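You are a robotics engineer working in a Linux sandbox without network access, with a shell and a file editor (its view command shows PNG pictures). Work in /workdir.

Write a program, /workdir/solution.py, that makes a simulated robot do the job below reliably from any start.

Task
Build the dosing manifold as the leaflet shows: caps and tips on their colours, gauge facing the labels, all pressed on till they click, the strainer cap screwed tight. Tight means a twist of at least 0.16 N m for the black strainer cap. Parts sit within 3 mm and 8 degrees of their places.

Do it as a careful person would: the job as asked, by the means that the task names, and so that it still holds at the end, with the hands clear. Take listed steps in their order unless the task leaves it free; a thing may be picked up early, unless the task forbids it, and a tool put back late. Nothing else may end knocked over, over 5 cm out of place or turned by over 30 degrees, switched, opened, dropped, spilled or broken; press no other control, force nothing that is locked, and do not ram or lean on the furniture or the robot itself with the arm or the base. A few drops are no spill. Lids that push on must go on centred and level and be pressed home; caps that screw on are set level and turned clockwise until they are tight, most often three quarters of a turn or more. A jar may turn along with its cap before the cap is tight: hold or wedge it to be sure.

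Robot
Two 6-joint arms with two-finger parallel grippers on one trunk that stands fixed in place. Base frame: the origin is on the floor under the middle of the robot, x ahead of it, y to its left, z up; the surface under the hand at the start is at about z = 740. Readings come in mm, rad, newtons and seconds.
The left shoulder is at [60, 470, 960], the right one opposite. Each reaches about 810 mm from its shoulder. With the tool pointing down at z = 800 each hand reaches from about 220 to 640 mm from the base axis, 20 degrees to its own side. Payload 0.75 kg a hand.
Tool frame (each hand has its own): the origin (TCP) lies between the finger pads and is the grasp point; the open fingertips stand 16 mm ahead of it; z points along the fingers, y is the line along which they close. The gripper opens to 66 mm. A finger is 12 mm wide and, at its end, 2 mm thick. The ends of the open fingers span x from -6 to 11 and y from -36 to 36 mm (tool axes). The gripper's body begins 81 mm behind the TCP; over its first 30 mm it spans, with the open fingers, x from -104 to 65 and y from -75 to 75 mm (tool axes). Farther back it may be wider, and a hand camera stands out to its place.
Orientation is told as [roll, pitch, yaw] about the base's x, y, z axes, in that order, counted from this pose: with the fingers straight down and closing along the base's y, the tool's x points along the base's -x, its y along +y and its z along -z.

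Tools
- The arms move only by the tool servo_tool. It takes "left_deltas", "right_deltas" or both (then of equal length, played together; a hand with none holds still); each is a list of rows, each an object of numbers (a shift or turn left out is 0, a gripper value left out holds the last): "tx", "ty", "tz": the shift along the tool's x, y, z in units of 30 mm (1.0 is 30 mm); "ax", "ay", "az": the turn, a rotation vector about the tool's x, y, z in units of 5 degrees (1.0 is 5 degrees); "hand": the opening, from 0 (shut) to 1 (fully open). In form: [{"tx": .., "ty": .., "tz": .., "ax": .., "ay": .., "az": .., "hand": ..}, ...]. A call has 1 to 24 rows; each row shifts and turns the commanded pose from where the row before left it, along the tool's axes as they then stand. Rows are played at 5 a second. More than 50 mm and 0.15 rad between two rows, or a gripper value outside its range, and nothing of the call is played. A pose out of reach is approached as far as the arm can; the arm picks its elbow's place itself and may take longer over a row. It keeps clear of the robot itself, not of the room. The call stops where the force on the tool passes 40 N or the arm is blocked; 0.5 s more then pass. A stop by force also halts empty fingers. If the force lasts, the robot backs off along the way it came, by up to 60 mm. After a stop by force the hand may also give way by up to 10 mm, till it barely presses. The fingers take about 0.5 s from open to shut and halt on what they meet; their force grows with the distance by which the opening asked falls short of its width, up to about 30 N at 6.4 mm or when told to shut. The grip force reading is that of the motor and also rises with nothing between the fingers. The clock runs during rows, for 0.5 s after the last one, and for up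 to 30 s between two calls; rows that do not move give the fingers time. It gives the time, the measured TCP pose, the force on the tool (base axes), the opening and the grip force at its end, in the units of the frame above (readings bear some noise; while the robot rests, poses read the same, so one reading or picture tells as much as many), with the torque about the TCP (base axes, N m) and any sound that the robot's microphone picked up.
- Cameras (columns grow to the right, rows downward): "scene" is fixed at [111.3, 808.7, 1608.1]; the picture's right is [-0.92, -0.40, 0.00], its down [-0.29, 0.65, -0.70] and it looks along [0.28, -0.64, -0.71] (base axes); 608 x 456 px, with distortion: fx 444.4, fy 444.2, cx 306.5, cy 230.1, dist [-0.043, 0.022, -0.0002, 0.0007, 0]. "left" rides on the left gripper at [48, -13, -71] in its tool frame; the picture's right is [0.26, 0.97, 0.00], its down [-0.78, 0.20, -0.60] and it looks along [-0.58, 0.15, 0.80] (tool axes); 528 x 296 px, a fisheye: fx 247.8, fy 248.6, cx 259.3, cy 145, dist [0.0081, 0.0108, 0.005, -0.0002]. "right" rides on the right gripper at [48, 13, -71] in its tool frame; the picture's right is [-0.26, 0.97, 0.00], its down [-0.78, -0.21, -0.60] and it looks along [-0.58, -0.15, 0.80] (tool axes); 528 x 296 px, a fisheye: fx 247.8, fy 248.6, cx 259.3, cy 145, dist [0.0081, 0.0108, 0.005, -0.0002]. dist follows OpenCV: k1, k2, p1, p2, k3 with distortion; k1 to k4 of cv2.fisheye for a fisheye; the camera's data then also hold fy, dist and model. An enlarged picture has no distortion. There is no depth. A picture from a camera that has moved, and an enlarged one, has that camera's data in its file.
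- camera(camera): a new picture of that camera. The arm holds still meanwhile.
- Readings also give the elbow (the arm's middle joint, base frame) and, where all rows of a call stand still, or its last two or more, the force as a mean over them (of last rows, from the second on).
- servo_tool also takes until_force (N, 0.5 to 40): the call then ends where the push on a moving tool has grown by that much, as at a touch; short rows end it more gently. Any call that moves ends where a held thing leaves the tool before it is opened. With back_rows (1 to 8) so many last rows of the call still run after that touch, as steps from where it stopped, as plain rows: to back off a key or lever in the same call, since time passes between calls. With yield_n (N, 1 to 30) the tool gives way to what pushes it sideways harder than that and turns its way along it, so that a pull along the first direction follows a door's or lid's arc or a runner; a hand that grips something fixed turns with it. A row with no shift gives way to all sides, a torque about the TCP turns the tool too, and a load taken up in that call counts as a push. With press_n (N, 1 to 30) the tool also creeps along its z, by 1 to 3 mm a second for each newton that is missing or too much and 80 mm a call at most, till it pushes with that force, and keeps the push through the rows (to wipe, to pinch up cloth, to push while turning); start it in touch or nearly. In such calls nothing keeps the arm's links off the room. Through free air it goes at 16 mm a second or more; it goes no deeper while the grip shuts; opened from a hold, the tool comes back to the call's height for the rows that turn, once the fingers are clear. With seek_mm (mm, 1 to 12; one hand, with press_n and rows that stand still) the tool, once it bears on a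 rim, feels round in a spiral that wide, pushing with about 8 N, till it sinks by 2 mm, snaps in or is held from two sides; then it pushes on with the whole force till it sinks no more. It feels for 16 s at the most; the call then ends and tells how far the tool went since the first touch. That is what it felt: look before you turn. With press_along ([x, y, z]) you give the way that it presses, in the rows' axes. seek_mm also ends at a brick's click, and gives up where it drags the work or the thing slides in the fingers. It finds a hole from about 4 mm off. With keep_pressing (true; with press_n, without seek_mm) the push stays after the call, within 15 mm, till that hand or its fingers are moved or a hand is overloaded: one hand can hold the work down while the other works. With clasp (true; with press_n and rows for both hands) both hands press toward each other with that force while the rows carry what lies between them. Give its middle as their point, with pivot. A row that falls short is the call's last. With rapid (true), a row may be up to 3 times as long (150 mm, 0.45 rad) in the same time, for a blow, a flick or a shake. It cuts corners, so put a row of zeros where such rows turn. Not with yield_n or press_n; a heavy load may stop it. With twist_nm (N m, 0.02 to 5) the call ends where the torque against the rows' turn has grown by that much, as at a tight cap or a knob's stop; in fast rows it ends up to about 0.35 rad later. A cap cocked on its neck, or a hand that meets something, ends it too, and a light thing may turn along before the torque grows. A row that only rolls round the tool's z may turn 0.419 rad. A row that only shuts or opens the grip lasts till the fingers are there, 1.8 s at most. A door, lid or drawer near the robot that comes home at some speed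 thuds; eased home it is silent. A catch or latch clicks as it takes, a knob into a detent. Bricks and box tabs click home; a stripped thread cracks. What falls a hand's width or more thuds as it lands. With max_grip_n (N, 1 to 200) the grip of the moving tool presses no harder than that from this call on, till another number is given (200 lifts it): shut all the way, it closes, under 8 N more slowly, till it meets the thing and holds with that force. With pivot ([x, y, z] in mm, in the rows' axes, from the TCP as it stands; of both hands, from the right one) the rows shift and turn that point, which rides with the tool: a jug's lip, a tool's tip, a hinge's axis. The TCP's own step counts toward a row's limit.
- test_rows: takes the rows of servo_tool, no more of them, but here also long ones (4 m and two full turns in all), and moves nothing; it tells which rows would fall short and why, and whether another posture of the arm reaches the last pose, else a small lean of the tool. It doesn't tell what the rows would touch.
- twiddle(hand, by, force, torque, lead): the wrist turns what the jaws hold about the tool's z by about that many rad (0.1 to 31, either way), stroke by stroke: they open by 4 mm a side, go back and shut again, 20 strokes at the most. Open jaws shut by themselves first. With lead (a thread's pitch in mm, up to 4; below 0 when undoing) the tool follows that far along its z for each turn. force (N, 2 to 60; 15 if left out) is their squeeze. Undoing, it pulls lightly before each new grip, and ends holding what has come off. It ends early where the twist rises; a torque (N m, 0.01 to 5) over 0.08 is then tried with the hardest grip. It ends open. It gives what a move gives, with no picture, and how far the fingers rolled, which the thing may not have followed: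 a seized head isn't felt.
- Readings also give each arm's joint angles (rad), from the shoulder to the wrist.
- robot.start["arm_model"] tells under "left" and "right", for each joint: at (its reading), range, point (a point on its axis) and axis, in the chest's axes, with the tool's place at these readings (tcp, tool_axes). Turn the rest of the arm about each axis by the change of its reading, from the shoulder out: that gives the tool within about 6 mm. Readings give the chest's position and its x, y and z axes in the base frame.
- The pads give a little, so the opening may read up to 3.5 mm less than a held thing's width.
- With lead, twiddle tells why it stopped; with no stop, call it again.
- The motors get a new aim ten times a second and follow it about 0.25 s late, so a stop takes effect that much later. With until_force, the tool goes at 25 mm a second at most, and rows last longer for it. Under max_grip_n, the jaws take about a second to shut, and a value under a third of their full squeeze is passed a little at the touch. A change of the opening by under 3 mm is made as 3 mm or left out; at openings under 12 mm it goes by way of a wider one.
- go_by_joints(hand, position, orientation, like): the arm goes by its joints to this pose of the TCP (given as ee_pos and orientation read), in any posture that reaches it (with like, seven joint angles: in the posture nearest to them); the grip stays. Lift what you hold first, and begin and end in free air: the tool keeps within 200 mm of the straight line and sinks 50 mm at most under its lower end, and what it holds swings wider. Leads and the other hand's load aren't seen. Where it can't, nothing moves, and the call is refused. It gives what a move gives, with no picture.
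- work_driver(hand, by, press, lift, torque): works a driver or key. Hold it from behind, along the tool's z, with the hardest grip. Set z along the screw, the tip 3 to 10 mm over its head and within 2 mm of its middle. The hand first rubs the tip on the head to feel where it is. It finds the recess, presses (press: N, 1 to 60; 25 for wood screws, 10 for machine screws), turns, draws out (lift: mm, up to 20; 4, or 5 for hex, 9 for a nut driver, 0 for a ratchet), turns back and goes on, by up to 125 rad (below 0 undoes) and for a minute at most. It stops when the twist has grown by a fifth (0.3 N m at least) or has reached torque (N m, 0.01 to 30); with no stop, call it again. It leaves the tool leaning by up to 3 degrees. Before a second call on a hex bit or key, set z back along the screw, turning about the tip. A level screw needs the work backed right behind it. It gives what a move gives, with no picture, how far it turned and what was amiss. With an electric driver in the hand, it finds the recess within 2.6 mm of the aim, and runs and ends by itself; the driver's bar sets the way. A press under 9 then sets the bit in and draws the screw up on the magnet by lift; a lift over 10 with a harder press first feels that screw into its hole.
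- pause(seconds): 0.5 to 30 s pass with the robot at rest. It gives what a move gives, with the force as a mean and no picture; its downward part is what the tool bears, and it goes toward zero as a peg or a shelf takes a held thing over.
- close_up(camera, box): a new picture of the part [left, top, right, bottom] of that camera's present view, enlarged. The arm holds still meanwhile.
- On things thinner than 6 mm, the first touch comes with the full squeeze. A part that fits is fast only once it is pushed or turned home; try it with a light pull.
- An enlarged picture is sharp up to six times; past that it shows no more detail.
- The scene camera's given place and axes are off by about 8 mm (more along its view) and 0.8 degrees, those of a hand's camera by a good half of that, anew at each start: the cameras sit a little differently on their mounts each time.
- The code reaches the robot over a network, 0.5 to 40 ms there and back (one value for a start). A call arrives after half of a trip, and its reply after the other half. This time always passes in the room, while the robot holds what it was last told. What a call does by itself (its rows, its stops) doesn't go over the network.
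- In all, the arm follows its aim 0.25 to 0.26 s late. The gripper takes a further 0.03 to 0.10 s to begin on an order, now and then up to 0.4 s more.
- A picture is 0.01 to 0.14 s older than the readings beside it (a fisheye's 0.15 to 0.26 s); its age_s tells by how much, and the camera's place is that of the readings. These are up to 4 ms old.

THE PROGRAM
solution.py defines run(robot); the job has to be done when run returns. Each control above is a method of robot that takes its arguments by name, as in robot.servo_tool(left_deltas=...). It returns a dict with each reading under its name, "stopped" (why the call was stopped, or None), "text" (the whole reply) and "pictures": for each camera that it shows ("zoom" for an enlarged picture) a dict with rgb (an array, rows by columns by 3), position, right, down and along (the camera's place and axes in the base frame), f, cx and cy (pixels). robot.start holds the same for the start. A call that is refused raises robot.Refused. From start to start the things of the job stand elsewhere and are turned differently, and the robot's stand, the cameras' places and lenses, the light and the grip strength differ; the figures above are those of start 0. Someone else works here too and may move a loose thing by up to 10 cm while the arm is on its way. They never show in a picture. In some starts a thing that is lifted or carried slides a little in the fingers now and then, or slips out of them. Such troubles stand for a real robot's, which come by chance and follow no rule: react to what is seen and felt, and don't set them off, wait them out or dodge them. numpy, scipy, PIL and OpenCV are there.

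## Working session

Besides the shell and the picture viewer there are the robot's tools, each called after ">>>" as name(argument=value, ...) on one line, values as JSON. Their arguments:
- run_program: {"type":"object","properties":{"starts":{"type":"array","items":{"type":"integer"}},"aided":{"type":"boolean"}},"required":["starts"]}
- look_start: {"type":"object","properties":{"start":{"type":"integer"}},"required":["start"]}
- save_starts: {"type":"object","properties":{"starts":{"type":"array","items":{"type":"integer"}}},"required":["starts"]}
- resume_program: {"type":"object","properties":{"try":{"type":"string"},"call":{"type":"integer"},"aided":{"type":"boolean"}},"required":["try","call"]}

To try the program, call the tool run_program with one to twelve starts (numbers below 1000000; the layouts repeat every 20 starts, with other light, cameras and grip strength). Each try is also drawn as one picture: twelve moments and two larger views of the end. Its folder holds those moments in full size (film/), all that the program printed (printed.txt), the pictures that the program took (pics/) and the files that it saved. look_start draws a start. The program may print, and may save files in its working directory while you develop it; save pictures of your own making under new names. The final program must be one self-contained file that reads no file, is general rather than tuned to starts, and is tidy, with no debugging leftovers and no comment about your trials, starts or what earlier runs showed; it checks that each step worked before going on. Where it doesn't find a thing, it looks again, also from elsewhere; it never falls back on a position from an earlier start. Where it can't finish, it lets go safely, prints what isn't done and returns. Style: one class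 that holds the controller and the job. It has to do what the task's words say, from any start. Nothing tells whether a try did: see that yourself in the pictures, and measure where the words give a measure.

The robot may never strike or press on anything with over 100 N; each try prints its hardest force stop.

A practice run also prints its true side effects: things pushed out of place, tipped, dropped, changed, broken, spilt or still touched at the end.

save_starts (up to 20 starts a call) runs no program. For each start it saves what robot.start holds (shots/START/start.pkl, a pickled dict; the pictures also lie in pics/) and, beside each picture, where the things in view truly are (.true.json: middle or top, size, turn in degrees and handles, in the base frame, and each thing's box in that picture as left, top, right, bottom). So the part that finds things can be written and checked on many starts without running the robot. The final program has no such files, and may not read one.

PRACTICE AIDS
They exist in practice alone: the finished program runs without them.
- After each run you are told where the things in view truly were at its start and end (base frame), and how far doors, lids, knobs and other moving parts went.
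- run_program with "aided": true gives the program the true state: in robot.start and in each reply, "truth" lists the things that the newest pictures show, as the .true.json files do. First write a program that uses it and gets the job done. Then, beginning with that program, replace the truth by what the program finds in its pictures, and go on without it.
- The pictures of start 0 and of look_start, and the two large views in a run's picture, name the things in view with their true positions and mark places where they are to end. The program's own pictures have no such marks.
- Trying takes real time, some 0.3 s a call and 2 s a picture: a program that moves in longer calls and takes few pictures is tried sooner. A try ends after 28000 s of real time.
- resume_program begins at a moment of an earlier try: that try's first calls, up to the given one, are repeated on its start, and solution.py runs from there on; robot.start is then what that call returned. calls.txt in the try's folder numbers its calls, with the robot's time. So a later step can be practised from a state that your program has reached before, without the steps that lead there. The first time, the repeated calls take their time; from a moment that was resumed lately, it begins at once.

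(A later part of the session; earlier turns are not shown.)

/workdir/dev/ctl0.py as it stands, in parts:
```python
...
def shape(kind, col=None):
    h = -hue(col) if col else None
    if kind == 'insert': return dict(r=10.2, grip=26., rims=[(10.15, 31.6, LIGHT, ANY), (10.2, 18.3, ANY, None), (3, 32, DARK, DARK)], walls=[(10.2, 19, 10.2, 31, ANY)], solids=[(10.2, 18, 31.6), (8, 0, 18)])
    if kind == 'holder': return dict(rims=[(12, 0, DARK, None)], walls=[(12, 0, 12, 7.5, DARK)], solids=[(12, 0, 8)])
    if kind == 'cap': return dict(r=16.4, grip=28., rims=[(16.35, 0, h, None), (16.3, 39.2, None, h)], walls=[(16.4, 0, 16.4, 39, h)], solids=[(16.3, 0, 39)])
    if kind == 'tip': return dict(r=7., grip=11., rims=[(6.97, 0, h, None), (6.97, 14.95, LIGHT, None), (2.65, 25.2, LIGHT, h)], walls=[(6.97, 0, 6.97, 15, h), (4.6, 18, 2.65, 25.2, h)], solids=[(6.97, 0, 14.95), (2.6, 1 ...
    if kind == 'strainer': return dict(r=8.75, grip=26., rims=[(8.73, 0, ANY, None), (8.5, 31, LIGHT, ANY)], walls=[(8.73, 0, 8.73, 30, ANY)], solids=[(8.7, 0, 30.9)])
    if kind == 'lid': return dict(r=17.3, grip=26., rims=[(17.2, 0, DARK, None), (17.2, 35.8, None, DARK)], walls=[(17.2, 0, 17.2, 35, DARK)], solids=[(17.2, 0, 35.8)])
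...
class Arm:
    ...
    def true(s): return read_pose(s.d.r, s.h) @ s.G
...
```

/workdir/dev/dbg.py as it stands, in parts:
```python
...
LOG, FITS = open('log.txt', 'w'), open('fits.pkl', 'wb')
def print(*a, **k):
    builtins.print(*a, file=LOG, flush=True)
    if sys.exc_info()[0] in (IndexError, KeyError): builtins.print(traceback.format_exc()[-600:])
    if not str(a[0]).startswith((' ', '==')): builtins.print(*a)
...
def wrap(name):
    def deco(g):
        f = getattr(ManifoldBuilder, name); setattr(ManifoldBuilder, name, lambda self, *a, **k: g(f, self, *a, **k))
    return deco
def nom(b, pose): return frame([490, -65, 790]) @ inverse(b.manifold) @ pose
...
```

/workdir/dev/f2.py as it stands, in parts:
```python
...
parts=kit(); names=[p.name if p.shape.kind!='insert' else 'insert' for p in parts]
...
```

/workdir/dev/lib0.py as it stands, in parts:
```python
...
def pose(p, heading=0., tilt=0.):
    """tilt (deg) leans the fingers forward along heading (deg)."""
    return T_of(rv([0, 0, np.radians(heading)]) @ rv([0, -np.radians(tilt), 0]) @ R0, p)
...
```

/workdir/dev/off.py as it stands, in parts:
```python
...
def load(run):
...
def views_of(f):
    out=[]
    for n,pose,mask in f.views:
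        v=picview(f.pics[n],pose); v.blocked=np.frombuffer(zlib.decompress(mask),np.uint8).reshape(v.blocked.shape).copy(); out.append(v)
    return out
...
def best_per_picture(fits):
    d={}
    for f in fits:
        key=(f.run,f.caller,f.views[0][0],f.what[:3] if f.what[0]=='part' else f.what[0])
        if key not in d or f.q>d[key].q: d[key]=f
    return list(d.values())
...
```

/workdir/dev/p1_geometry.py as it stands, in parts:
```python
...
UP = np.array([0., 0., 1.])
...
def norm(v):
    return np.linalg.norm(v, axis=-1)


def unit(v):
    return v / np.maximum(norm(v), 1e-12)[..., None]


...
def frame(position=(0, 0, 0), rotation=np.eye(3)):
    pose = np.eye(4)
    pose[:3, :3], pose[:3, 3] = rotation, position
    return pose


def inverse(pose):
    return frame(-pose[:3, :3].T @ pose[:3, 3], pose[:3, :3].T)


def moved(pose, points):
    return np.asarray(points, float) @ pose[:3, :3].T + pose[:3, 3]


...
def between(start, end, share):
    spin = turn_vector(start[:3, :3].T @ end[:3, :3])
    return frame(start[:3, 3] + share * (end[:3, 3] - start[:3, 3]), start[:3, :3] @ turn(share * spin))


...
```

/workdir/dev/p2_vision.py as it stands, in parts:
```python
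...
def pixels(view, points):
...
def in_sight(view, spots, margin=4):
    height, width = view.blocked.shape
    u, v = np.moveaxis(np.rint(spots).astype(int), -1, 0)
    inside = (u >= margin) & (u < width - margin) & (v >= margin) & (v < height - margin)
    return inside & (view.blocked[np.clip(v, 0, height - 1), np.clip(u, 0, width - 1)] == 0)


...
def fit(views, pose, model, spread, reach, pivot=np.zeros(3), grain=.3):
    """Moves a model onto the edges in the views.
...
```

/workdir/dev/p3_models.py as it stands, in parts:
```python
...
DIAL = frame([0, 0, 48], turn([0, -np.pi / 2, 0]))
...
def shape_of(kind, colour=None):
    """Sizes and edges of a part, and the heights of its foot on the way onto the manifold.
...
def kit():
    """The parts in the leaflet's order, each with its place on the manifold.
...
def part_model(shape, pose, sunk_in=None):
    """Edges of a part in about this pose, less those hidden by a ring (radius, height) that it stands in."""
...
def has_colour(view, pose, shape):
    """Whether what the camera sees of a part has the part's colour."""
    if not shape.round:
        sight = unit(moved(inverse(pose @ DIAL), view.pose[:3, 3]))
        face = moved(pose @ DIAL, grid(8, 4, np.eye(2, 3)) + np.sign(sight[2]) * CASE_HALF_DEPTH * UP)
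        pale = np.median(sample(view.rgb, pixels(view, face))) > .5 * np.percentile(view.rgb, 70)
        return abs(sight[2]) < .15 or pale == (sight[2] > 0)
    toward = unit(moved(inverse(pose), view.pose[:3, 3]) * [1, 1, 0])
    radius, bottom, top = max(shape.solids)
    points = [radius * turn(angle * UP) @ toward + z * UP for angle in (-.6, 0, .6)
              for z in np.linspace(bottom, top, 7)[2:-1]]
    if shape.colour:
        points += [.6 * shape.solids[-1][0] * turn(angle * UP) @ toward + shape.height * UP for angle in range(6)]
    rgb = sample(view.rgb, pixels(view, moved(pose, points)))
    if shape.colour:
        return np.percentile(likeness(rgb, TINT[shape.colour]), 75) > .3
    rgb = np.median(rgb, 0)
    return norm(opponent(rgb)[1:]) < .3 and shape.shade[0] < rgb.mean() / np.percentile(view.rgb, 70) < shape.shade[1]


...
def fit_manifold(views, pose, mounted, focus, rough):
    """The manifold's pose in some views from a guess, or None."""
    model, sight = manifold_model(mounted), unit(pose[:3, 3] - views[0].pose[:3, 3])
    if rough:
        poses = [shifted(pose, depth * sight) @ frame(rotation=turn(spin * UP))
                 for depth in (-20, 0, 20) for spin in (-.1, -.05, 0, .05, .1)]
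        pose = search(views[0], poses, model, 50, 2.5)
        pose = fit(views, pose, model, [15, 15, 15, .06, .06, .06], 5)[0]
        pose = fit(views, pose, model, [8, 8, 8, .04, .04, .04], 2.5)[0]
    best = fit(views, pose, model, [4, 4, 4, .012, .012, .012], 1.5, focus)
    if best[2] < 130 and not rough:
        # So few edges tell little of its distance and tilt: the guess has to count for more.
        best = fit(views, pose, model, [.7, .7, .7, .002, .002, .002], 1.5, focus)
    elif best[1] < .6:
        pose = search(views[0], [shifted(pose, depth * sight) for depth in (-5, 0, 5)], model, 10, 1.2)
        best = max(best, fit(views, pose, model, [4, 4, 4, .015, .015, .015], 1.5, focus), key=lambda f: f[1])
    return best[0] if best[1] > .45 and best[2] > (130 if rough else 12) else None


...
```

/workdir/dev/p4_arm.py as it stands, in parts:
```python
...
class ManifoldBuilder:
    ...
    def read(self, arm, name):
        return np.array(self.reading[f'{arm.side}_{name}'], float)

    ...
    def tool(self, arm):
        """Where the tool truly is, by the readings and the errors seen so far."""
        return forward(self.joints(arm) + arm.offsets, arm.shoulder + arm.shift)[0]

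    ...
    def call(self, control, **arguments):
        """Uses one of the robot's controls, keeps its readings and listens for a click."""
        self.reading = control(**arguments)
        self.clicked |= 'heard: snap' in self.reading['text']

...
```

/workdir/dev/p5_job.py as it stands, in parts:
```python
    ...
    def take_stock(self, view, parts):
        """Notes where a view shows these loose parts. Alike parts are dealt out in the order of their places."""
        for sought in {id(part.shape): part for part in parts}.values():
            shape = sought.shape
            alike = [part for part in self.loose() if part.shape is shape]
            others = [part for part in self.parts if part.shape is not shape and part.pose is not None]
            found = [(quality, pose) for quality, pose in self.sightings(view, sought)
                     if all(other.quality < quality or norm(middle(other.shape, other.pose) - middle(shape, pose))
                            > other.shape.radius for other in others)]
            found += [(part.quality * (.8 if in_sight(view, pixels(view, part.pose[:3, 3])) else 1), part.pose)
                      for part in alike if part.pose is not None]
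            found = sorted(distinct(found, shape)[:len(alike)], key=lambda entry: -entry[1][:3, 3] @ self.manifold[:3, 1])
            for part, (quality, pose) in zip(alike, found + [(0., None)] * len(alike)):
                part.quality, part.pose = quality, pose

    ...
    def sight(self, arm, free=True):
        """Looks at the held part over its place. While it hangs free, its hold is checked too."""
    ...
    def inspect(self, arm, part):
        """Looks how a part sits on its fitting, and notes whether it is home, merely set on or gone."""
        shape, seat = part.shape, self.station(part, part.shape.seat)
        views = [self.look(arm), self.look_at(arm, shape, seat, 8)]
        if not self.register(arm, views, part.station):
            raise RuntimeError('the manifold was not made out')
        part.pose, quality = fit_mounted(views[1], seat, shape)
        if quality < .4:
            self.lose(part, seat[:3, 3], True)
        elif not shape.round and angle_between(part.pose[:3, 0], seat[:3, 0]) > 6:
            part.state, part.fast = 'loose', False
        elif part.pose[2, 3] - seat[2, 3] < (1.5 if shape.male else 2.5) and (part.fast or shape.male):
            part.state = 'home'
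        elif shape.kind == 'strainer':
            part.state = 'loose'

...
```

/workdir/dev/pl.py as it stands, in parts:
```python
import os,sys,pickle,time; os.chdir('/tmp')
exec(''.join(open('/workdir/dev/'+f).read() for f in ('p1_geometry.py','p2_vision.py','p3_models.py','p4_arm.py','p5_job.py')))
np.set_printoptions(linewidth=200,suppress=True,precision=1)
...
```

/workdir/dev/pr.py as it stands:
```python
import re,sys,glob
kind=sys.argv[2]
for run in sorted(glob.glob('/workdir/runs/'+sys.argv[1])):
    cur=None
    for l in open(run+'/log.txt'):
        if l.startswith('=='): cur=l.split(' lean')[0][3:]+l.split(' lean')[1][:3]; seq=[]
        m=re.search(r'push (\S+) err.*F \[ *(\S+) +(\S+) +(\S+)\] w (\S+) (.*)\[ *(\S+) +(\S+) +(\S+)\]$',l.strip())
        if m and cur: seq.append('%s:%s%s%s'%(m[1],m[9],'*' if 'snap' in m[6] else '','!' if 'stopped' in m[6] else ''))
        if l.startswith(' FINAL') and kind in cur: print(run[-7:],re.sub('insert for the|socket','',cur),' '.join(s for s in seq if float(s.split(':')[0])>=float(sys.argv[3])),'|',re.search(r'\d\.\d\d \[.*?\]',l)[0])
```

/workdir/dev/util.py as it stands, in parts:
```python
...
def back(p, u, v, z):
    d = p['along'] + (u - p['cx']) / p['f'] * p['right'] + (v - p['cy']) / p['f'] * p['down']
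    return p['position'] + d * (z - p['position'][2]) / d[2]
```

View /tmp/s.png

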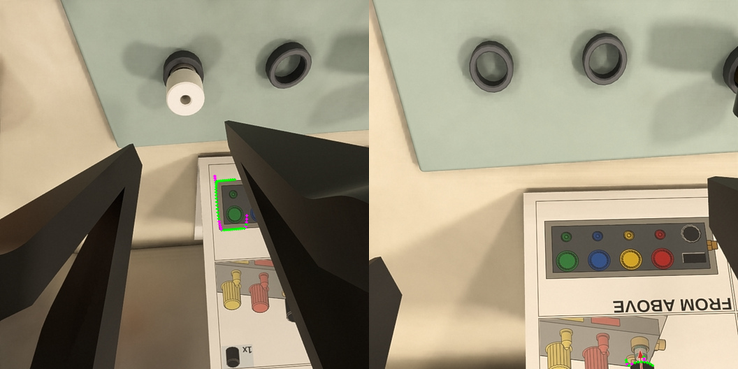

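```bash
cd /workdir; cat > dev/fp.py <<'EOF'
exec(open('/workdir/dev/off.py').read())
import os,re,collections
spots = [(615, 205), (615, 140), (615, -270), (615, -335), (450, -275), (450, 145), (450, -350), (450, 220), (525, 220), (525, -350), (525, 150), (525, -280), (625, 60), (625, -65), (625, -185)]
K=kit(); true=collections.defaultdict(list); rest=collections.defaultdict(list)
for run in sorted(glob.glob('/workdir/runs/'+sys.argv[1])):
    run=os.path.basename(run); pics,fits=load(run)
    M=[f for f in fits if f.what[0]=='manifold' and f.caller=='fit_manifold' and f.q>.7][-1].start
    N=frame([490,-65,790])@inverse(M); seen=set()
    for f in best_per_picture([f for f in fits if f.caller=='see_resting']): rest[f.what[1]].append(f.q)
    for f in fits:
        if f.caller!='detect' or f.q<.6: continue
        sh=shape_of(f.what[1],f.what[2]); p=moved(N,f.pose[:3,3])
        key=(f.views[0][0],f.what[1:3],tuple(np.rint(p[:2]/20)))
        ok=[s for s,k in zip(spots,K) if k.shape.kind==sh.kind and k.shape.colour==sh.colour]+[(350,0)]
        good=norm(np.array(ok)-p[:2]).min()<25
        e=part_model(sh,f.pose,sh.holder)(moved(inverse(f.pose),f.views[0][1][:3,3]))
        q=f.q*min(1,f.n/len(e)/.85)
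        if q<.6 or key in seen or good and sh.round: continue
        v=views_of(f)[0]
        if not has_colour(v,f.pose,sh): continue
        seen.add(key)
        s=unit(moved(inverse(f.pose@DIAL),v.pose[:3,3]))[2]
        if good: true[sh.kind].append((round(q,2),f.n,round(s,2)))
        else: print(run,f.views[0][0],f.what[1:3],'%.2f'%q,f.n,p,'s %.2f'%s if not sh.round else '')
g=np.array(true['gauge']); print('true gauge q,n,s',np.percentile(g,[0,5,25,50],axis=0))
for k,v in rest.items(): print(k,len(v),np.sort(v)[:8],np.percentile(v,[5,50]))
EOF
python dev/fp.py '02[67]*'
```

```text
026_start34 91 ('cap', 'yellow') 0.82 68 [493.07 179.79 749.76] 
026_start34 92 ('cap', 'yellow') 0.97 94 [493.04 178.89 749.98] 
026_start34 241 ('gauge', None) 0.80 50 [ 707.53 -181.74  746.99] s 0.01
027_start35 46 ('gauge', None) 0.64 68 [ 703.04 -262.3   747.03] s -0.11
027_start38 94 ('cap', 'yellow') 0.94 96 [348.4  -25.97 738.78] 
027_start38 169 ('tip', 'blue') 0.88 152 [350.48 -26.07 739.45] 
027_start39 55 ('gauge', None) 0.60 68 [ 712.44 -306.75  747.23] s -0.13
027_start39 214 ('gauge', None) 0.78 51 [ 713.11 -205.7   747.6 ] s 0.02
027_start40 95 ('cap', 'yellow') 0.86 96 [295.09  56.82 739.05] 
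027_start40 96 ('cap', 'yellow') 0.90 96 [294.79  56.57 739.71] 
027_start41 44 ('gauge', None) 0.63 68 [ 714.59 -249.44  748.64] s -0.13
027_start42 130 ('cap', 'green') 0.98 85 [357.56  69.44 740.95] 
027_start42 131 ('cap', 'green') 0.97 96 [358.07  69.9  739.91] 
027_start43 55 ('gauge', None) 0.65 52 [ 706.12 -301.69  747.64] s -0.15
027_start43 220 ('gauge', None) 0.80 50 [ 710.7  -199.73  747.29] s 0.01
027_start44 42 ('gauge', None) 0.67 67 [ 702.74 -274.46  747.  ] s -0.08
027_start46 44 ('gauge', None) 0.63 68 [ 717.48 -254.38  746.7 ] s -0.10
027_start46 105 ('cap', 'yellow') 0.62 66 [359.51  82.51 745.53] 
027_start46 108 ('cap', 'yellow') 0.91 96 [361.1   81.99 741.95] 
027_start46 109 ('cap', 'yellow') 0.96 96 [362.3   82.76 739.54] 
027_start46 253 ('gauge', None) 0.71 65 [ 729.9  -258.3   746.78] s -0.05
true gauge q,n,s [[  0.61  68.     0.3 ]
 [  0.64  70.5    0.37]
 [  0.88 109.25   0.57]
 [  0.94 117.5    0.65]]
insert 186 [0.58 0.59 0.6  0.61 0.61 0.62 0.63 0.63] [0.64 0.92]
cap 304 [0.01 0.72 0.73 0.73 0.74 0.74 0.75 0.75] [0.76 0.94]
tip 217 [0.7  0.7  0.71 0.71 0.75 0.75 0.75 0.75] [0.76 0.88]
strainer 51 [0.84 0.86 0.88 0.88 0.88 0.89 0.89 0.89] [0.88 0.94]
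lid 115 [0.82 0.86 0.86 0.87 0.88 0.88 0.88 0.88] [0.88 0.93]
gauge 58 [0.21 0.27 0.43 0.45 0.49 0.89 0.9  0.9 ] [0.45 0.96]
```

```bash
cd /workdir; python dev/pr.py '027*' 'insert' 12 | cut -c1-190 | awk '{ if ($0 ~ /start(38|41|42|40)/) print }'; grep -B3 -A6 "stopped" runs/027_start40/log.txt | cut -c1-200; grep -B22 -A16 "finish yellow cap" runs/027_start40/log.txt | cut -c1-170
```

```text
start38  red  left 27 12:5.6 12:4.2 12:2.3 12:1.3 16:1.2 20:1.2 | 0.97 [-0.0  0.1 -0.1]
start38  yellow  left 39 12:12.6 16:7.5 16:5.0 16:3.0 16:2.5 20:2.3 | 0.98 [ 0.1 -0.1  2.1]
start38 finish  yellow  0
start38 finish  yellow  0
start38 finish  yellow  0
start38 finish  yellow  0
start38  blue  right 15 12:11.6 12:10.9 16:8.5 16:5.3 16:1.8 16:1.6 20:1.6 | 0.82 [-0.3  0.0 -0.3]
start38  green  right 15 12:8.2 12:6.1 12:4.7 12:3.4 12:1.7 12:1.4 16:1.2 20:1.5 | 0.87 [-0.2  0.3 -0.2]
start40  red  left 30 12:8.8 12:7.7 16:5.0 16:2.5 16:1.7 20:1.6 | 0.93 [ 0.1  0.0 -0.4]
start40  yellow  left 39 12:9.9 16:9.1 20:7.0 20:5.0 20:3.3 20:2.8 24:2.1 28:1.6 32:-0.2 32:-0.5! | 0.94 [ 0.2 -0.0  0.7]
start40  blue  right 15 12:6.6 12:3.0 12:1.0 12:0.9 16:0.8 20:0.6 | 0.89 [-0.0 -0.3 -0.5]
start40  green  right 15 12:8.4 12:6.0 12:3.1 12:0.8 12:0.6 16:0.2 20:0.0 | 0.87 [ 0.1 -0.1 -0.2]
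start41  red  left 27 12:6.8 12:3.6 12:1.9 12:1.9 16:1.7 20:1.5 | 0.96 [ 0.1  0.1 -0.4]
start41  yellow  left 39 12:9.5 12:8.9 16:6.1 16:6.0 20:4.2 20:3.9 24:2.0 24:2.0 | 0.83 [0.2 0.1 0.3]
start41  blue  right 15 12:9.3 12:6.9 12:3.0 12:0.7 12:0.5 16:-1.4 | 0.76 [-0.0 -0.2  0.9]
start41  green  right 15 12:9.9 12:9.4 16:8.0 16:6.5 16:5.2 16:4.4 20:2.4 20:-6.2 | 0.69 [-0.4 -0.3  5.4]
start41 finish  green  0
start41 finish  green  0
start42  red  left 27 12:9.1 12:9.0 16:7.7 16:7.5 20:5.7 20:5.2 24:2.4 24:0.8 24:0.8 | 0.95 [ 0.1  0.2 -0.3]
start42  yellow  left 39 12:11.0 12:10.9 16:10.3 20:8.4 20:8.1 24:6.5 24:3.2 24:2.6 28:0.7 28:0.5 | 0.99 [-0.0 -0.1  3.3]
start42 finish  yellow  0
start42 finish  yellow  0
start42  blue  right 15 12:8.8 12:7.1 12:5.6 12:3.8 12:1.4 12:1.1 16:0.9 20:0.6 | 0.91 [-0.1 -0.2 -0.2]
start42  green  right 15 12:8.6 12:8.1 16:5.8 16:4.7 20:1.8 20:0.5 20:0.3 | 0.93 [-0.3  0.0  0.3]
    move 198 l d 3 push 24 err [0.6 0.4 2.3] F [-1.0  0.3 29.3] w 18.7  [0.3 0.1 2.1]
    move 200 l d 3 push 28 err [0.4 0.6 2.5] F [ 4.8 -5.1 33.8] w 18.7  [-0.0  0.2  1.6]
    move 201 l d 3 push 32 err [-0.0  1.0  1.2] F [ 3.8 -4.9 39.5] w 18.7  [-0.7  0.5 -0.2]
    move 202 l d 3 push 32 err [0.1 0.8 2.7] F [-5.6  6.5  2.1] w 18.7 ['stopped in row 1 (left hand): the force on the tool passed its limit at 40 N (the readings are from after the stop); the comman
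    move 203 l d 0 push 0 err [-0.1  0.0  0.1] F [-4.7  4.5 -0.1] w 18.7  [-0.7  0.4 -0.4]
    move 207 l d 12  err [ 0.8  0.3 -3.4] F [ 8.0 -9.0 -7.7] w 30.6  
      fit fit_manifold  [42, 43] q 0.90 742 d [-0.3  0.3  0.0]
 FINAL insert for the yellow socket 0.94 [ 0.2 -0.0  0.7] [-2.3 -1.4  0.0] 43
  CHECKPOINT 129 insert for the blue socket
== insert for the blue socket right lean 15 [ 614.7 -270.1  766.4] [ 513.0 -121.0  790.0] t 207 cpu 0
    move 498 r d 3 push 2 err [0.1 1.7 3.0] F [-2.1 -1.6  9.1] w 32.3  [ 0.1  1.9 19.3]
    move 499 r d 3 push 4 err [0.2 1.7 2.8] F [ 9.0  7.8 13.4] w 32.3  [ 0.3  1.9 19.1]
    move 501 r d 3 push 6 err [0.1 1.8 2.9] F [-5.1 -4.4 12.2] w 32.6  [ 0.2  2.0 19.0]
    move 503 r d 3 push 8 err [0.2 1.9 2.9] F [-0.7 -0.1 15.3] w 32.6  [ 0.4  2.0 18.9]
      fit fit_manifold  [110, 109] q 0.91 448 d [0.1 0.0 0.1]
   SIGHT foot [ 0.2  2.0 18.8] tilt [-0.3 -0.2] grip at [ 0.1  0.4 26.0] lean 15.2 stretch 557
    move 504 r d 5  err [ 0.3  0.6 -0.0] F [13.9 12.9 -5.1] w 32.6  [ 0.4  2.7 23.8]
    move 506 r d 14  err [ 0.3 -0.0 -1.5] F [ 0.3  0.6 -7.4] w 32.6  [ 0.2 -0.0 36.5]
      fit see_held cap [111] q 0.81 69 d [-0.3  0.3  0.5]
      fit fit_manifold  [112, 111] q 0.93 572 d [-0.1  0.1  0.5]
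   SIGHT foot [ 0.1 -0.2 36.5] tilt [0.2 0.7] grip at [ 0.4  0.2 25.4] lean 15.8 stretch 560
    move 509 r d 19 push 0.5 err [-0.1  0.4 -1.1] F [3.3 2.3 4.9] w 32.6  [-0.1  0.2 15.9]
    move 510 r d 3 push 2 err [-0.0  0.0 -3.2] F [2.5 2.1 4.3] w 32.6  [ 0.1 -0.1  9.7]
    move 512 r d 3 push 4 err [-0.4 -0.4 -5.8] F [-8.4 -6.3  3.6] w 32.6  [-0.4 -0.6  0.9]
    move 514 r d 3 push 4 err [0.7 0.3 2.2] F [-3.3 -3.7 12.2] w 32.3  [0.8 0.3 0.1]
    move 515 r d 3 push 8 err [1.3 0.6 2.7] F [ 4.1  3.5 17.3] w 32.3  [ 1.5  0.8 -0.3]
    move 517 r d 3 push 12 err [1.2 0.6 2.9] F [-4.7 -4.5 19.2] w 32.3  [ 1.5  0.7 -0.4]
    move 518 r d 3 push 16 err [ 0.4 -0.3  0.4] F [ 1.8  2.6 21.2] w 32.3  [ 0.4 -0.4 -3.0]
    move 520 r d 0 push 0 err [0.2 0.2 4.1] F [-13.2 -13.1   0.0] w 32.3  [ 0.6 -0.2  1.1]
    move 524 r d 12  err [ 0.2  0.1 -1.1] F [ 3.6  2.6 -6.0] w 44.5  
      fit fit_manifold  [113, 114] q 0.91 390 d [ 0.2 -0.3 -0.1]
 FINAL yellow cap 0.87 [-0.2 -0.1  1.0] [-0.5  0.7  0.0] 114
== finish yellow cap lean 0
    move 527 r d 57  err [-0.4 -1.5 -0.7] F [15.5 14.5 -1.2] w 48.3  
      fit fit_manifold  [115, 116] q 0.92 494 d [0.0 0.4 0.0]
 FINAL yellow cap 0.85 [-0.0 -0.1  0.8] [-0.3  0.5  0.0] 116
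    move 530 r d 42  err [ 0.4 -0.2 -0.0] F [-13.5 -13.4   0.9] w 8.8  
      fit fit_manifold  [117] q 0.92 302 d [-0.2 -0.6 -0.3]
    move 532 r d 3 push 4 err [ 0.4  0.7 -2.0] F [4.9 4.3 8.8] w 8.8  [0.5 0.7 1.1]
    move 533 r d 3 push 4 err [1.4 1.3 2.7] F [ 2.3  2.6 12.4] w 8.8  [1.8 1.5 0.7]
    move 535 r d 4 push 8 err [1.6 1.3 2.7] F [-3.4 -2.4 15.0] w 8.8  [2.1 1.5 0.4]
    move 536 r d 4 push 12 err [1.9 1.3 2.6] F [ 1.4  1.3 19.7] w 8.8  [ 2.4  1.6 -0.0]
    move 538 r d 4 push 16 err [0.7 0.5 2.6] F [-4.0 -3.1 23.4] w 8.8 ['heard: snap'] [ 1.0  0.4 -0.4]
    move 540 r d 15  err [ 0.2  0.1 -1.2] F [ 3.9  2.3 -6.7] w 8.8  
      fit fit_manifold  [118, 119] q 0.92 359 d [0.4 0.3 0.2]
 FINAL yellow cap 0.88 [ 0.1  0.1 -0.4] [-0.1  0.7 -0.0] 119
  CHECKPOINT 377 blue cap
== blue cap right lean 15 [ 450.5 -351.4  769.8] [ 513.0 -121.0  790.0] t 542 cpu 0
    move 547 r d 307  err [-0.4  0.7  0.1] F [11.2  3.2 -3.5] w 47.9  
```

```bash
cd /workdir; grep -B16 -A2 "Setback" runs/027_start37/log.txt | cut -c1-170; for r in runs/02[67]*; do awk '/== strainer cap left/{f=1} f&&/fit_manifold/{match($0,/q [0-9.]+ [0-9]+/); printf "%s | ", substr($0,RSTART+2,RLENGTH-2)} /FINAL strainer cap/{exit}' $r/log.txt; echo; done; grep -A22 "finish insert for the yellow" runs/027_start38/log.txt | grep "push\|FINAL" | cut -c1-140
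```

```text
    move 906 l d 54  err [-0.1  1.2  0.1] F [ 1.3 -0.3  4.2] w 50.7  
      fit see_resting lid [200] q 0.89 91 d [-0.4  0.5  0.9]
    move 910 l d 42  err [ 1.0 -1.2 -0.6] F [-7.8 13.9  3.0] w 50.7  
      fit see_resting lid [201] q 0.89 90 d [0.0 0.2 1.0]
    move 912 l d 16  err [-0.6  1.1 -0.2] F [ 0.5 -1.9  4.4] w 50.7  
    move 913 l d 1  err [-0.0  1.0 -1.9] F [-3.8  8.2  3.2] w 50.7  
    move 914 l d 2  err [ 0.4 -0.7  0.2] F [ 1.9 -2.7 -7.3] w 50.7  
      fit see_resting lid [202] q 0.89 90 d [ 0.3 -0.1  0.4]
    move 919 l d 25  err [-0.4 -0.1 -1.9] F [ 1.8 -2.1 -7.6] w 33.7  [-0.1 -0.0 23.7]
      fit see_held lid [203] q 0.90 62 d [ 0.5 -0.4 -0.5]
    move 923 l d 160  err [-0.3 -0.6  0.8] F [-14.9  16.8  -2.6] w 33.7  [-0.9  0.3 72.1]
    move 924 l d 15  err [-0.8 -0.3  0.5] F [-0.3 -1.2  5.8] w 33.7  [-1.5  0.6 57.5]
      fit see_held lid [204] q 0.84 58 d [-0.6 -0.0 -0.4]
      fit fit_manifold  [205, 204] q 0.61 92 d [-0.4 -2.4  1.2]
      fit fit_manifold  [205, 204] q 0.37 92 d [ 0.2 -1.9  0.4]
   SIGHT foot [-2.0  0.6 57.0] tilt [ 0.1 -0.1] grip at [-2.3  2.3 15.4] lean 3.4 stretch 578
Setback with the strainer cap: the manifold was not made out.
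    move 928 l d 25  err [-0.1 -0.3 -1.7] F [ 5.6 -6.2 -6.6] w 33.7  [-2.0  0.6 78.4]
    move 931 l d 128  err [ 1.1  0.5 -1.7] F [ 12.9 -20.2  -1.8] w 33.7  [  0.8   1.7 109.6]
0.76 146 | 0.59 74 | 0.63 75 | 0.72 55 | 0.75 52 | 0.97 45 | 0.93 45 | 0.85 195 | 
0.77 70 | 0.74 70 | 0.98 43 | 0.94 43 | 0.60 207 | 0.85 202 | 
0.73 171 | 0.72 59 | 0.78 54 | 0.85 190 | 
0.70 157 | 0.85 56 | 0.86 55 | 0.89 222 | 
0.80 197 | 0.70 85 | 0.57 71 | 0.73 82 | 0.61 70 | 0.52 98 | 0.54 79 | 0.86 187 | 
0.61 92 | 0.37 92 | 0.84 60 | 0.81 60 | 0.88 45 | 0.88 38 | 0.50 191 | 0.84 195 | 
0.78 196 | 0.65 87 | 0.55 76 | 0.89 222 | 
0.65 142 | 0.74 63 | 0.75 62 | 0.81 204 | 
0.81 203 | 0.74 58 | 0.75 58 | 0.51 81 | 0.50 77 | 0.58 80 | 0.55 75 | 0.88 52 | 0.90 52 | 0.57 74 | 0.52 75 | 0.56 83 | 0.51 73 | 0.90 190 | 
0.77 254 | 0.69 140 | 0.59 115 | 0.57 114 | 0.57 172 | 0.84 166 | 
0.72 138 | 0.61 76 | 0.60 69 | 0.85 199 | 
0.74 171 | 0.79 79 | 0.67 71 | 0.87 203 | 
0.69 151 | 0.63 112 | 0.62 113 | 0.76 61 | 0.78 61 | 0.85 223 | 
0.77 244 | 0.62 154 | 0.89 217 | 
0.82 152 | 0.71 54 | 0.73 53 | 1.00 35 | 1.00 35 | 0.65 63 | 0.67 63 | 0.57 79 | 0.56 79 | 0.62 105 | 0.62 108 | 0.87 172 | 
 FINAL insert for the yellow socket 0.90 [ 0.0 -0.0  2.0] [-2.8 -2.4 -0.0] 43
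    move 210 r d 3 push 4 err [ 0.3 -0.4 -0.6] F [4.8 4.2 9.3] w 8.1  [ 0.1 -0.4  4.4]
    move 211 r d 3 push 4 err [ 1.7 -0.5  2.4] F [ 4.8  3.2 12.7] w 8.1  [ 1.7 -0.3  3.8]
    move 213 r d 3 push 8 err [ 2.1 -1.0  2.7] F [-8.3 -8.7 14.7] w 8.1  [ 2.2 -0.7  3.5]
    move 214 r d 4 push 12 err [ 2.7 -1.9  2.5] F [ 0.1 -0.9 18.9] w 8.1  [ 2.7 -1.2  3.0]
    move 216 r d 4 push 16 err [ 2.7 -2.3  2.9] F [-1.3 -4.0 23.3] w 8.1  [ 2.3 -1.4  2.9]
    move 218 r d 5 push 20 err [ 2.6 -2.5  2.9] F [ 0.0 -2.8 27.0] w 8.1  [ 1.9 -1.3  2.8]
 FINAL insert for the yellow socket 0.89 [0.1 0.2 1.5] [ 0.6 -0.6  0.0] 46
 FINAL insert for the yellow socket 0.90 [-0.0  0.2  2.0] [ 0.7 -0.6 -0.0] 48
    move 236 r d 3 push 4 err [-2.7 -0.5 -5.3] F [-12.1 -12.6   4.2] w 7.9  [-3.5 -0.6  2.7]
    move 237 r d 4 push 4 err [-1.6  0.1  2.6] F [-6.1 -5.3 12.2] w 7.9  [-2.2  0.2  2.3]
    move 239 r d 3 push 8 err [-1.6  0.1  3.0] F [-6.6 -5.9 18.4] w 7.9  [-2.2  0.2  2.3]
    move 240 r d 3 push 12 err [-1.5 -0.1  3.0] F [ 3.8  3.4 24.8] w 7.9  [-2.2  0.4  2.3]
    move 242 r d 3 push 16 err [-1.5 -0.2  3.0] F [-1.3 -2.2 29.5] w 7.9  [-2.3  0.4  2.4]
    move 243 r d 3 push 20 err [-1.9 -0.3  2.9] F [-6.0 -6.1 31.3] w 7.9  [-3.0  0.6  2.4]
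 FINAL insert for the yellow socket 0.79 [-0.0  0.4  0.4] [-0.4  0.4 -0.0] 51
```

```bash
cd /workdir/dev; python - <<'EOF'
s=open('p3_models.py').read()
s=s.replace("        return abs(sight[2]) < .15 or pale == (sight[2] > 0)","        return abs(sight[2]) > .22 and pale == (sight[2] > 0)")
s=s.replace('''    """Whether what the camera sees of a part has the part's colour."""''','''    """Whether what the camera sees of a part has the part's colour. The gauge has to show its dial or its back."""''')
s=s.replace('''        best = fit(views, pose, model, [.7, .7, .7, .002, .002, .002], 1.5, focus)
''','''        held = fit(views, pose, model, [.7, .7, .7, .002, .002, .002], 1.5, focus)
        best = held if held[1] > best[1] - .12 else best
''')
open('p3_models.py','w').write(s)
s=open('p5_job.py').read()
old=s[s.index("            found += [(part.quality * (.8"):s.index("            found = sorted(distinct")]
new='''            for part in alike:
                if part.pose is not None:
                    ends = pixels(view, moved(part.pose, [0 * UP, shape.height * UP]))
                    found.append((part.quality * (.8 if in_sight(view, ends, 40).all() else 1), part.pose))
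'''
s=s.replace(old,new)
s=s.replace("< (1.5 if shape.male else 2.5) and","< (1.5 if shape.male or shape.kind == 'lid' else 2.5) and")
open('p5_job.py','w').write(s)
EOF
cat > inj.py <<'EOF'

INJ = Record(faults={}, n=0, rng=None)
@wrap('__init__')
def _(f, self, robot):
    f(self, robot)
    INJ.rng = rng = np.random.default_rng(int(abs(np.sum(robot.start['right_ee_pos']) * 977 + robot.start['pictures']['left']['rgb'].sum())))
    for k in rng.choice(15, 5, replace=False): INJ.faults[self.parts[k].name] = str(rng.choice(['lift', 'lift', 'rise', 'mid', 'mid', 'over']))
@wrap('lift')
def _(f, self, arm): INJ.n = 0; f(self, arm)
def drop(self, arm):
    kind = INJ.faults.pop(arm.part.name); p = nom(self, self.tool(arm) @ arm.hold)[:3, 3]
    LOG.write('INJ %s %s %s\n' % (kind, arm.part.name, p))
    self.call(self.robot.servo_tool, **{f'{arm.side}_deltas': [dict(hand=float(self.read(arm, 'width') + 6) / 66), {}, {}, {}, dict(hand=0), {}, {}, {}]})
    raise RuntimeError('injected')
@wrap('move')
def _(f, self, arm, *poses, **k):
    kind = arm.part and arm.part.state == 'held' and INJ.faults.get(arm.part.name); INJ.n += bool(kind)
    if kind in ('rise', 'mid') and INJ.n == 2:
        f(self, arm, between(self.tool(arm), poses[0], INJ.rng.uniform(.4, 1)) if kind == 'rise' else poses[0])
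        if kind == 'mid': f(self, arm, between(poses[0], poses[-1], INJ.rng.uniform(.1, .9)))
        drop(self, arm)
    f(self, arm, *poses, **k)
    if kind == 'lift' and INJ.n == 1 or kind == 'over' and INJ.n == 3: drop(self, arm)
EOF
./mk.sh p1_geometry.py p2_vision.py p3_models.py p4_arm.py p5_job.py dbg.py inj.py p6_run.py; python pl.py | wc -l
```

```text
15
```

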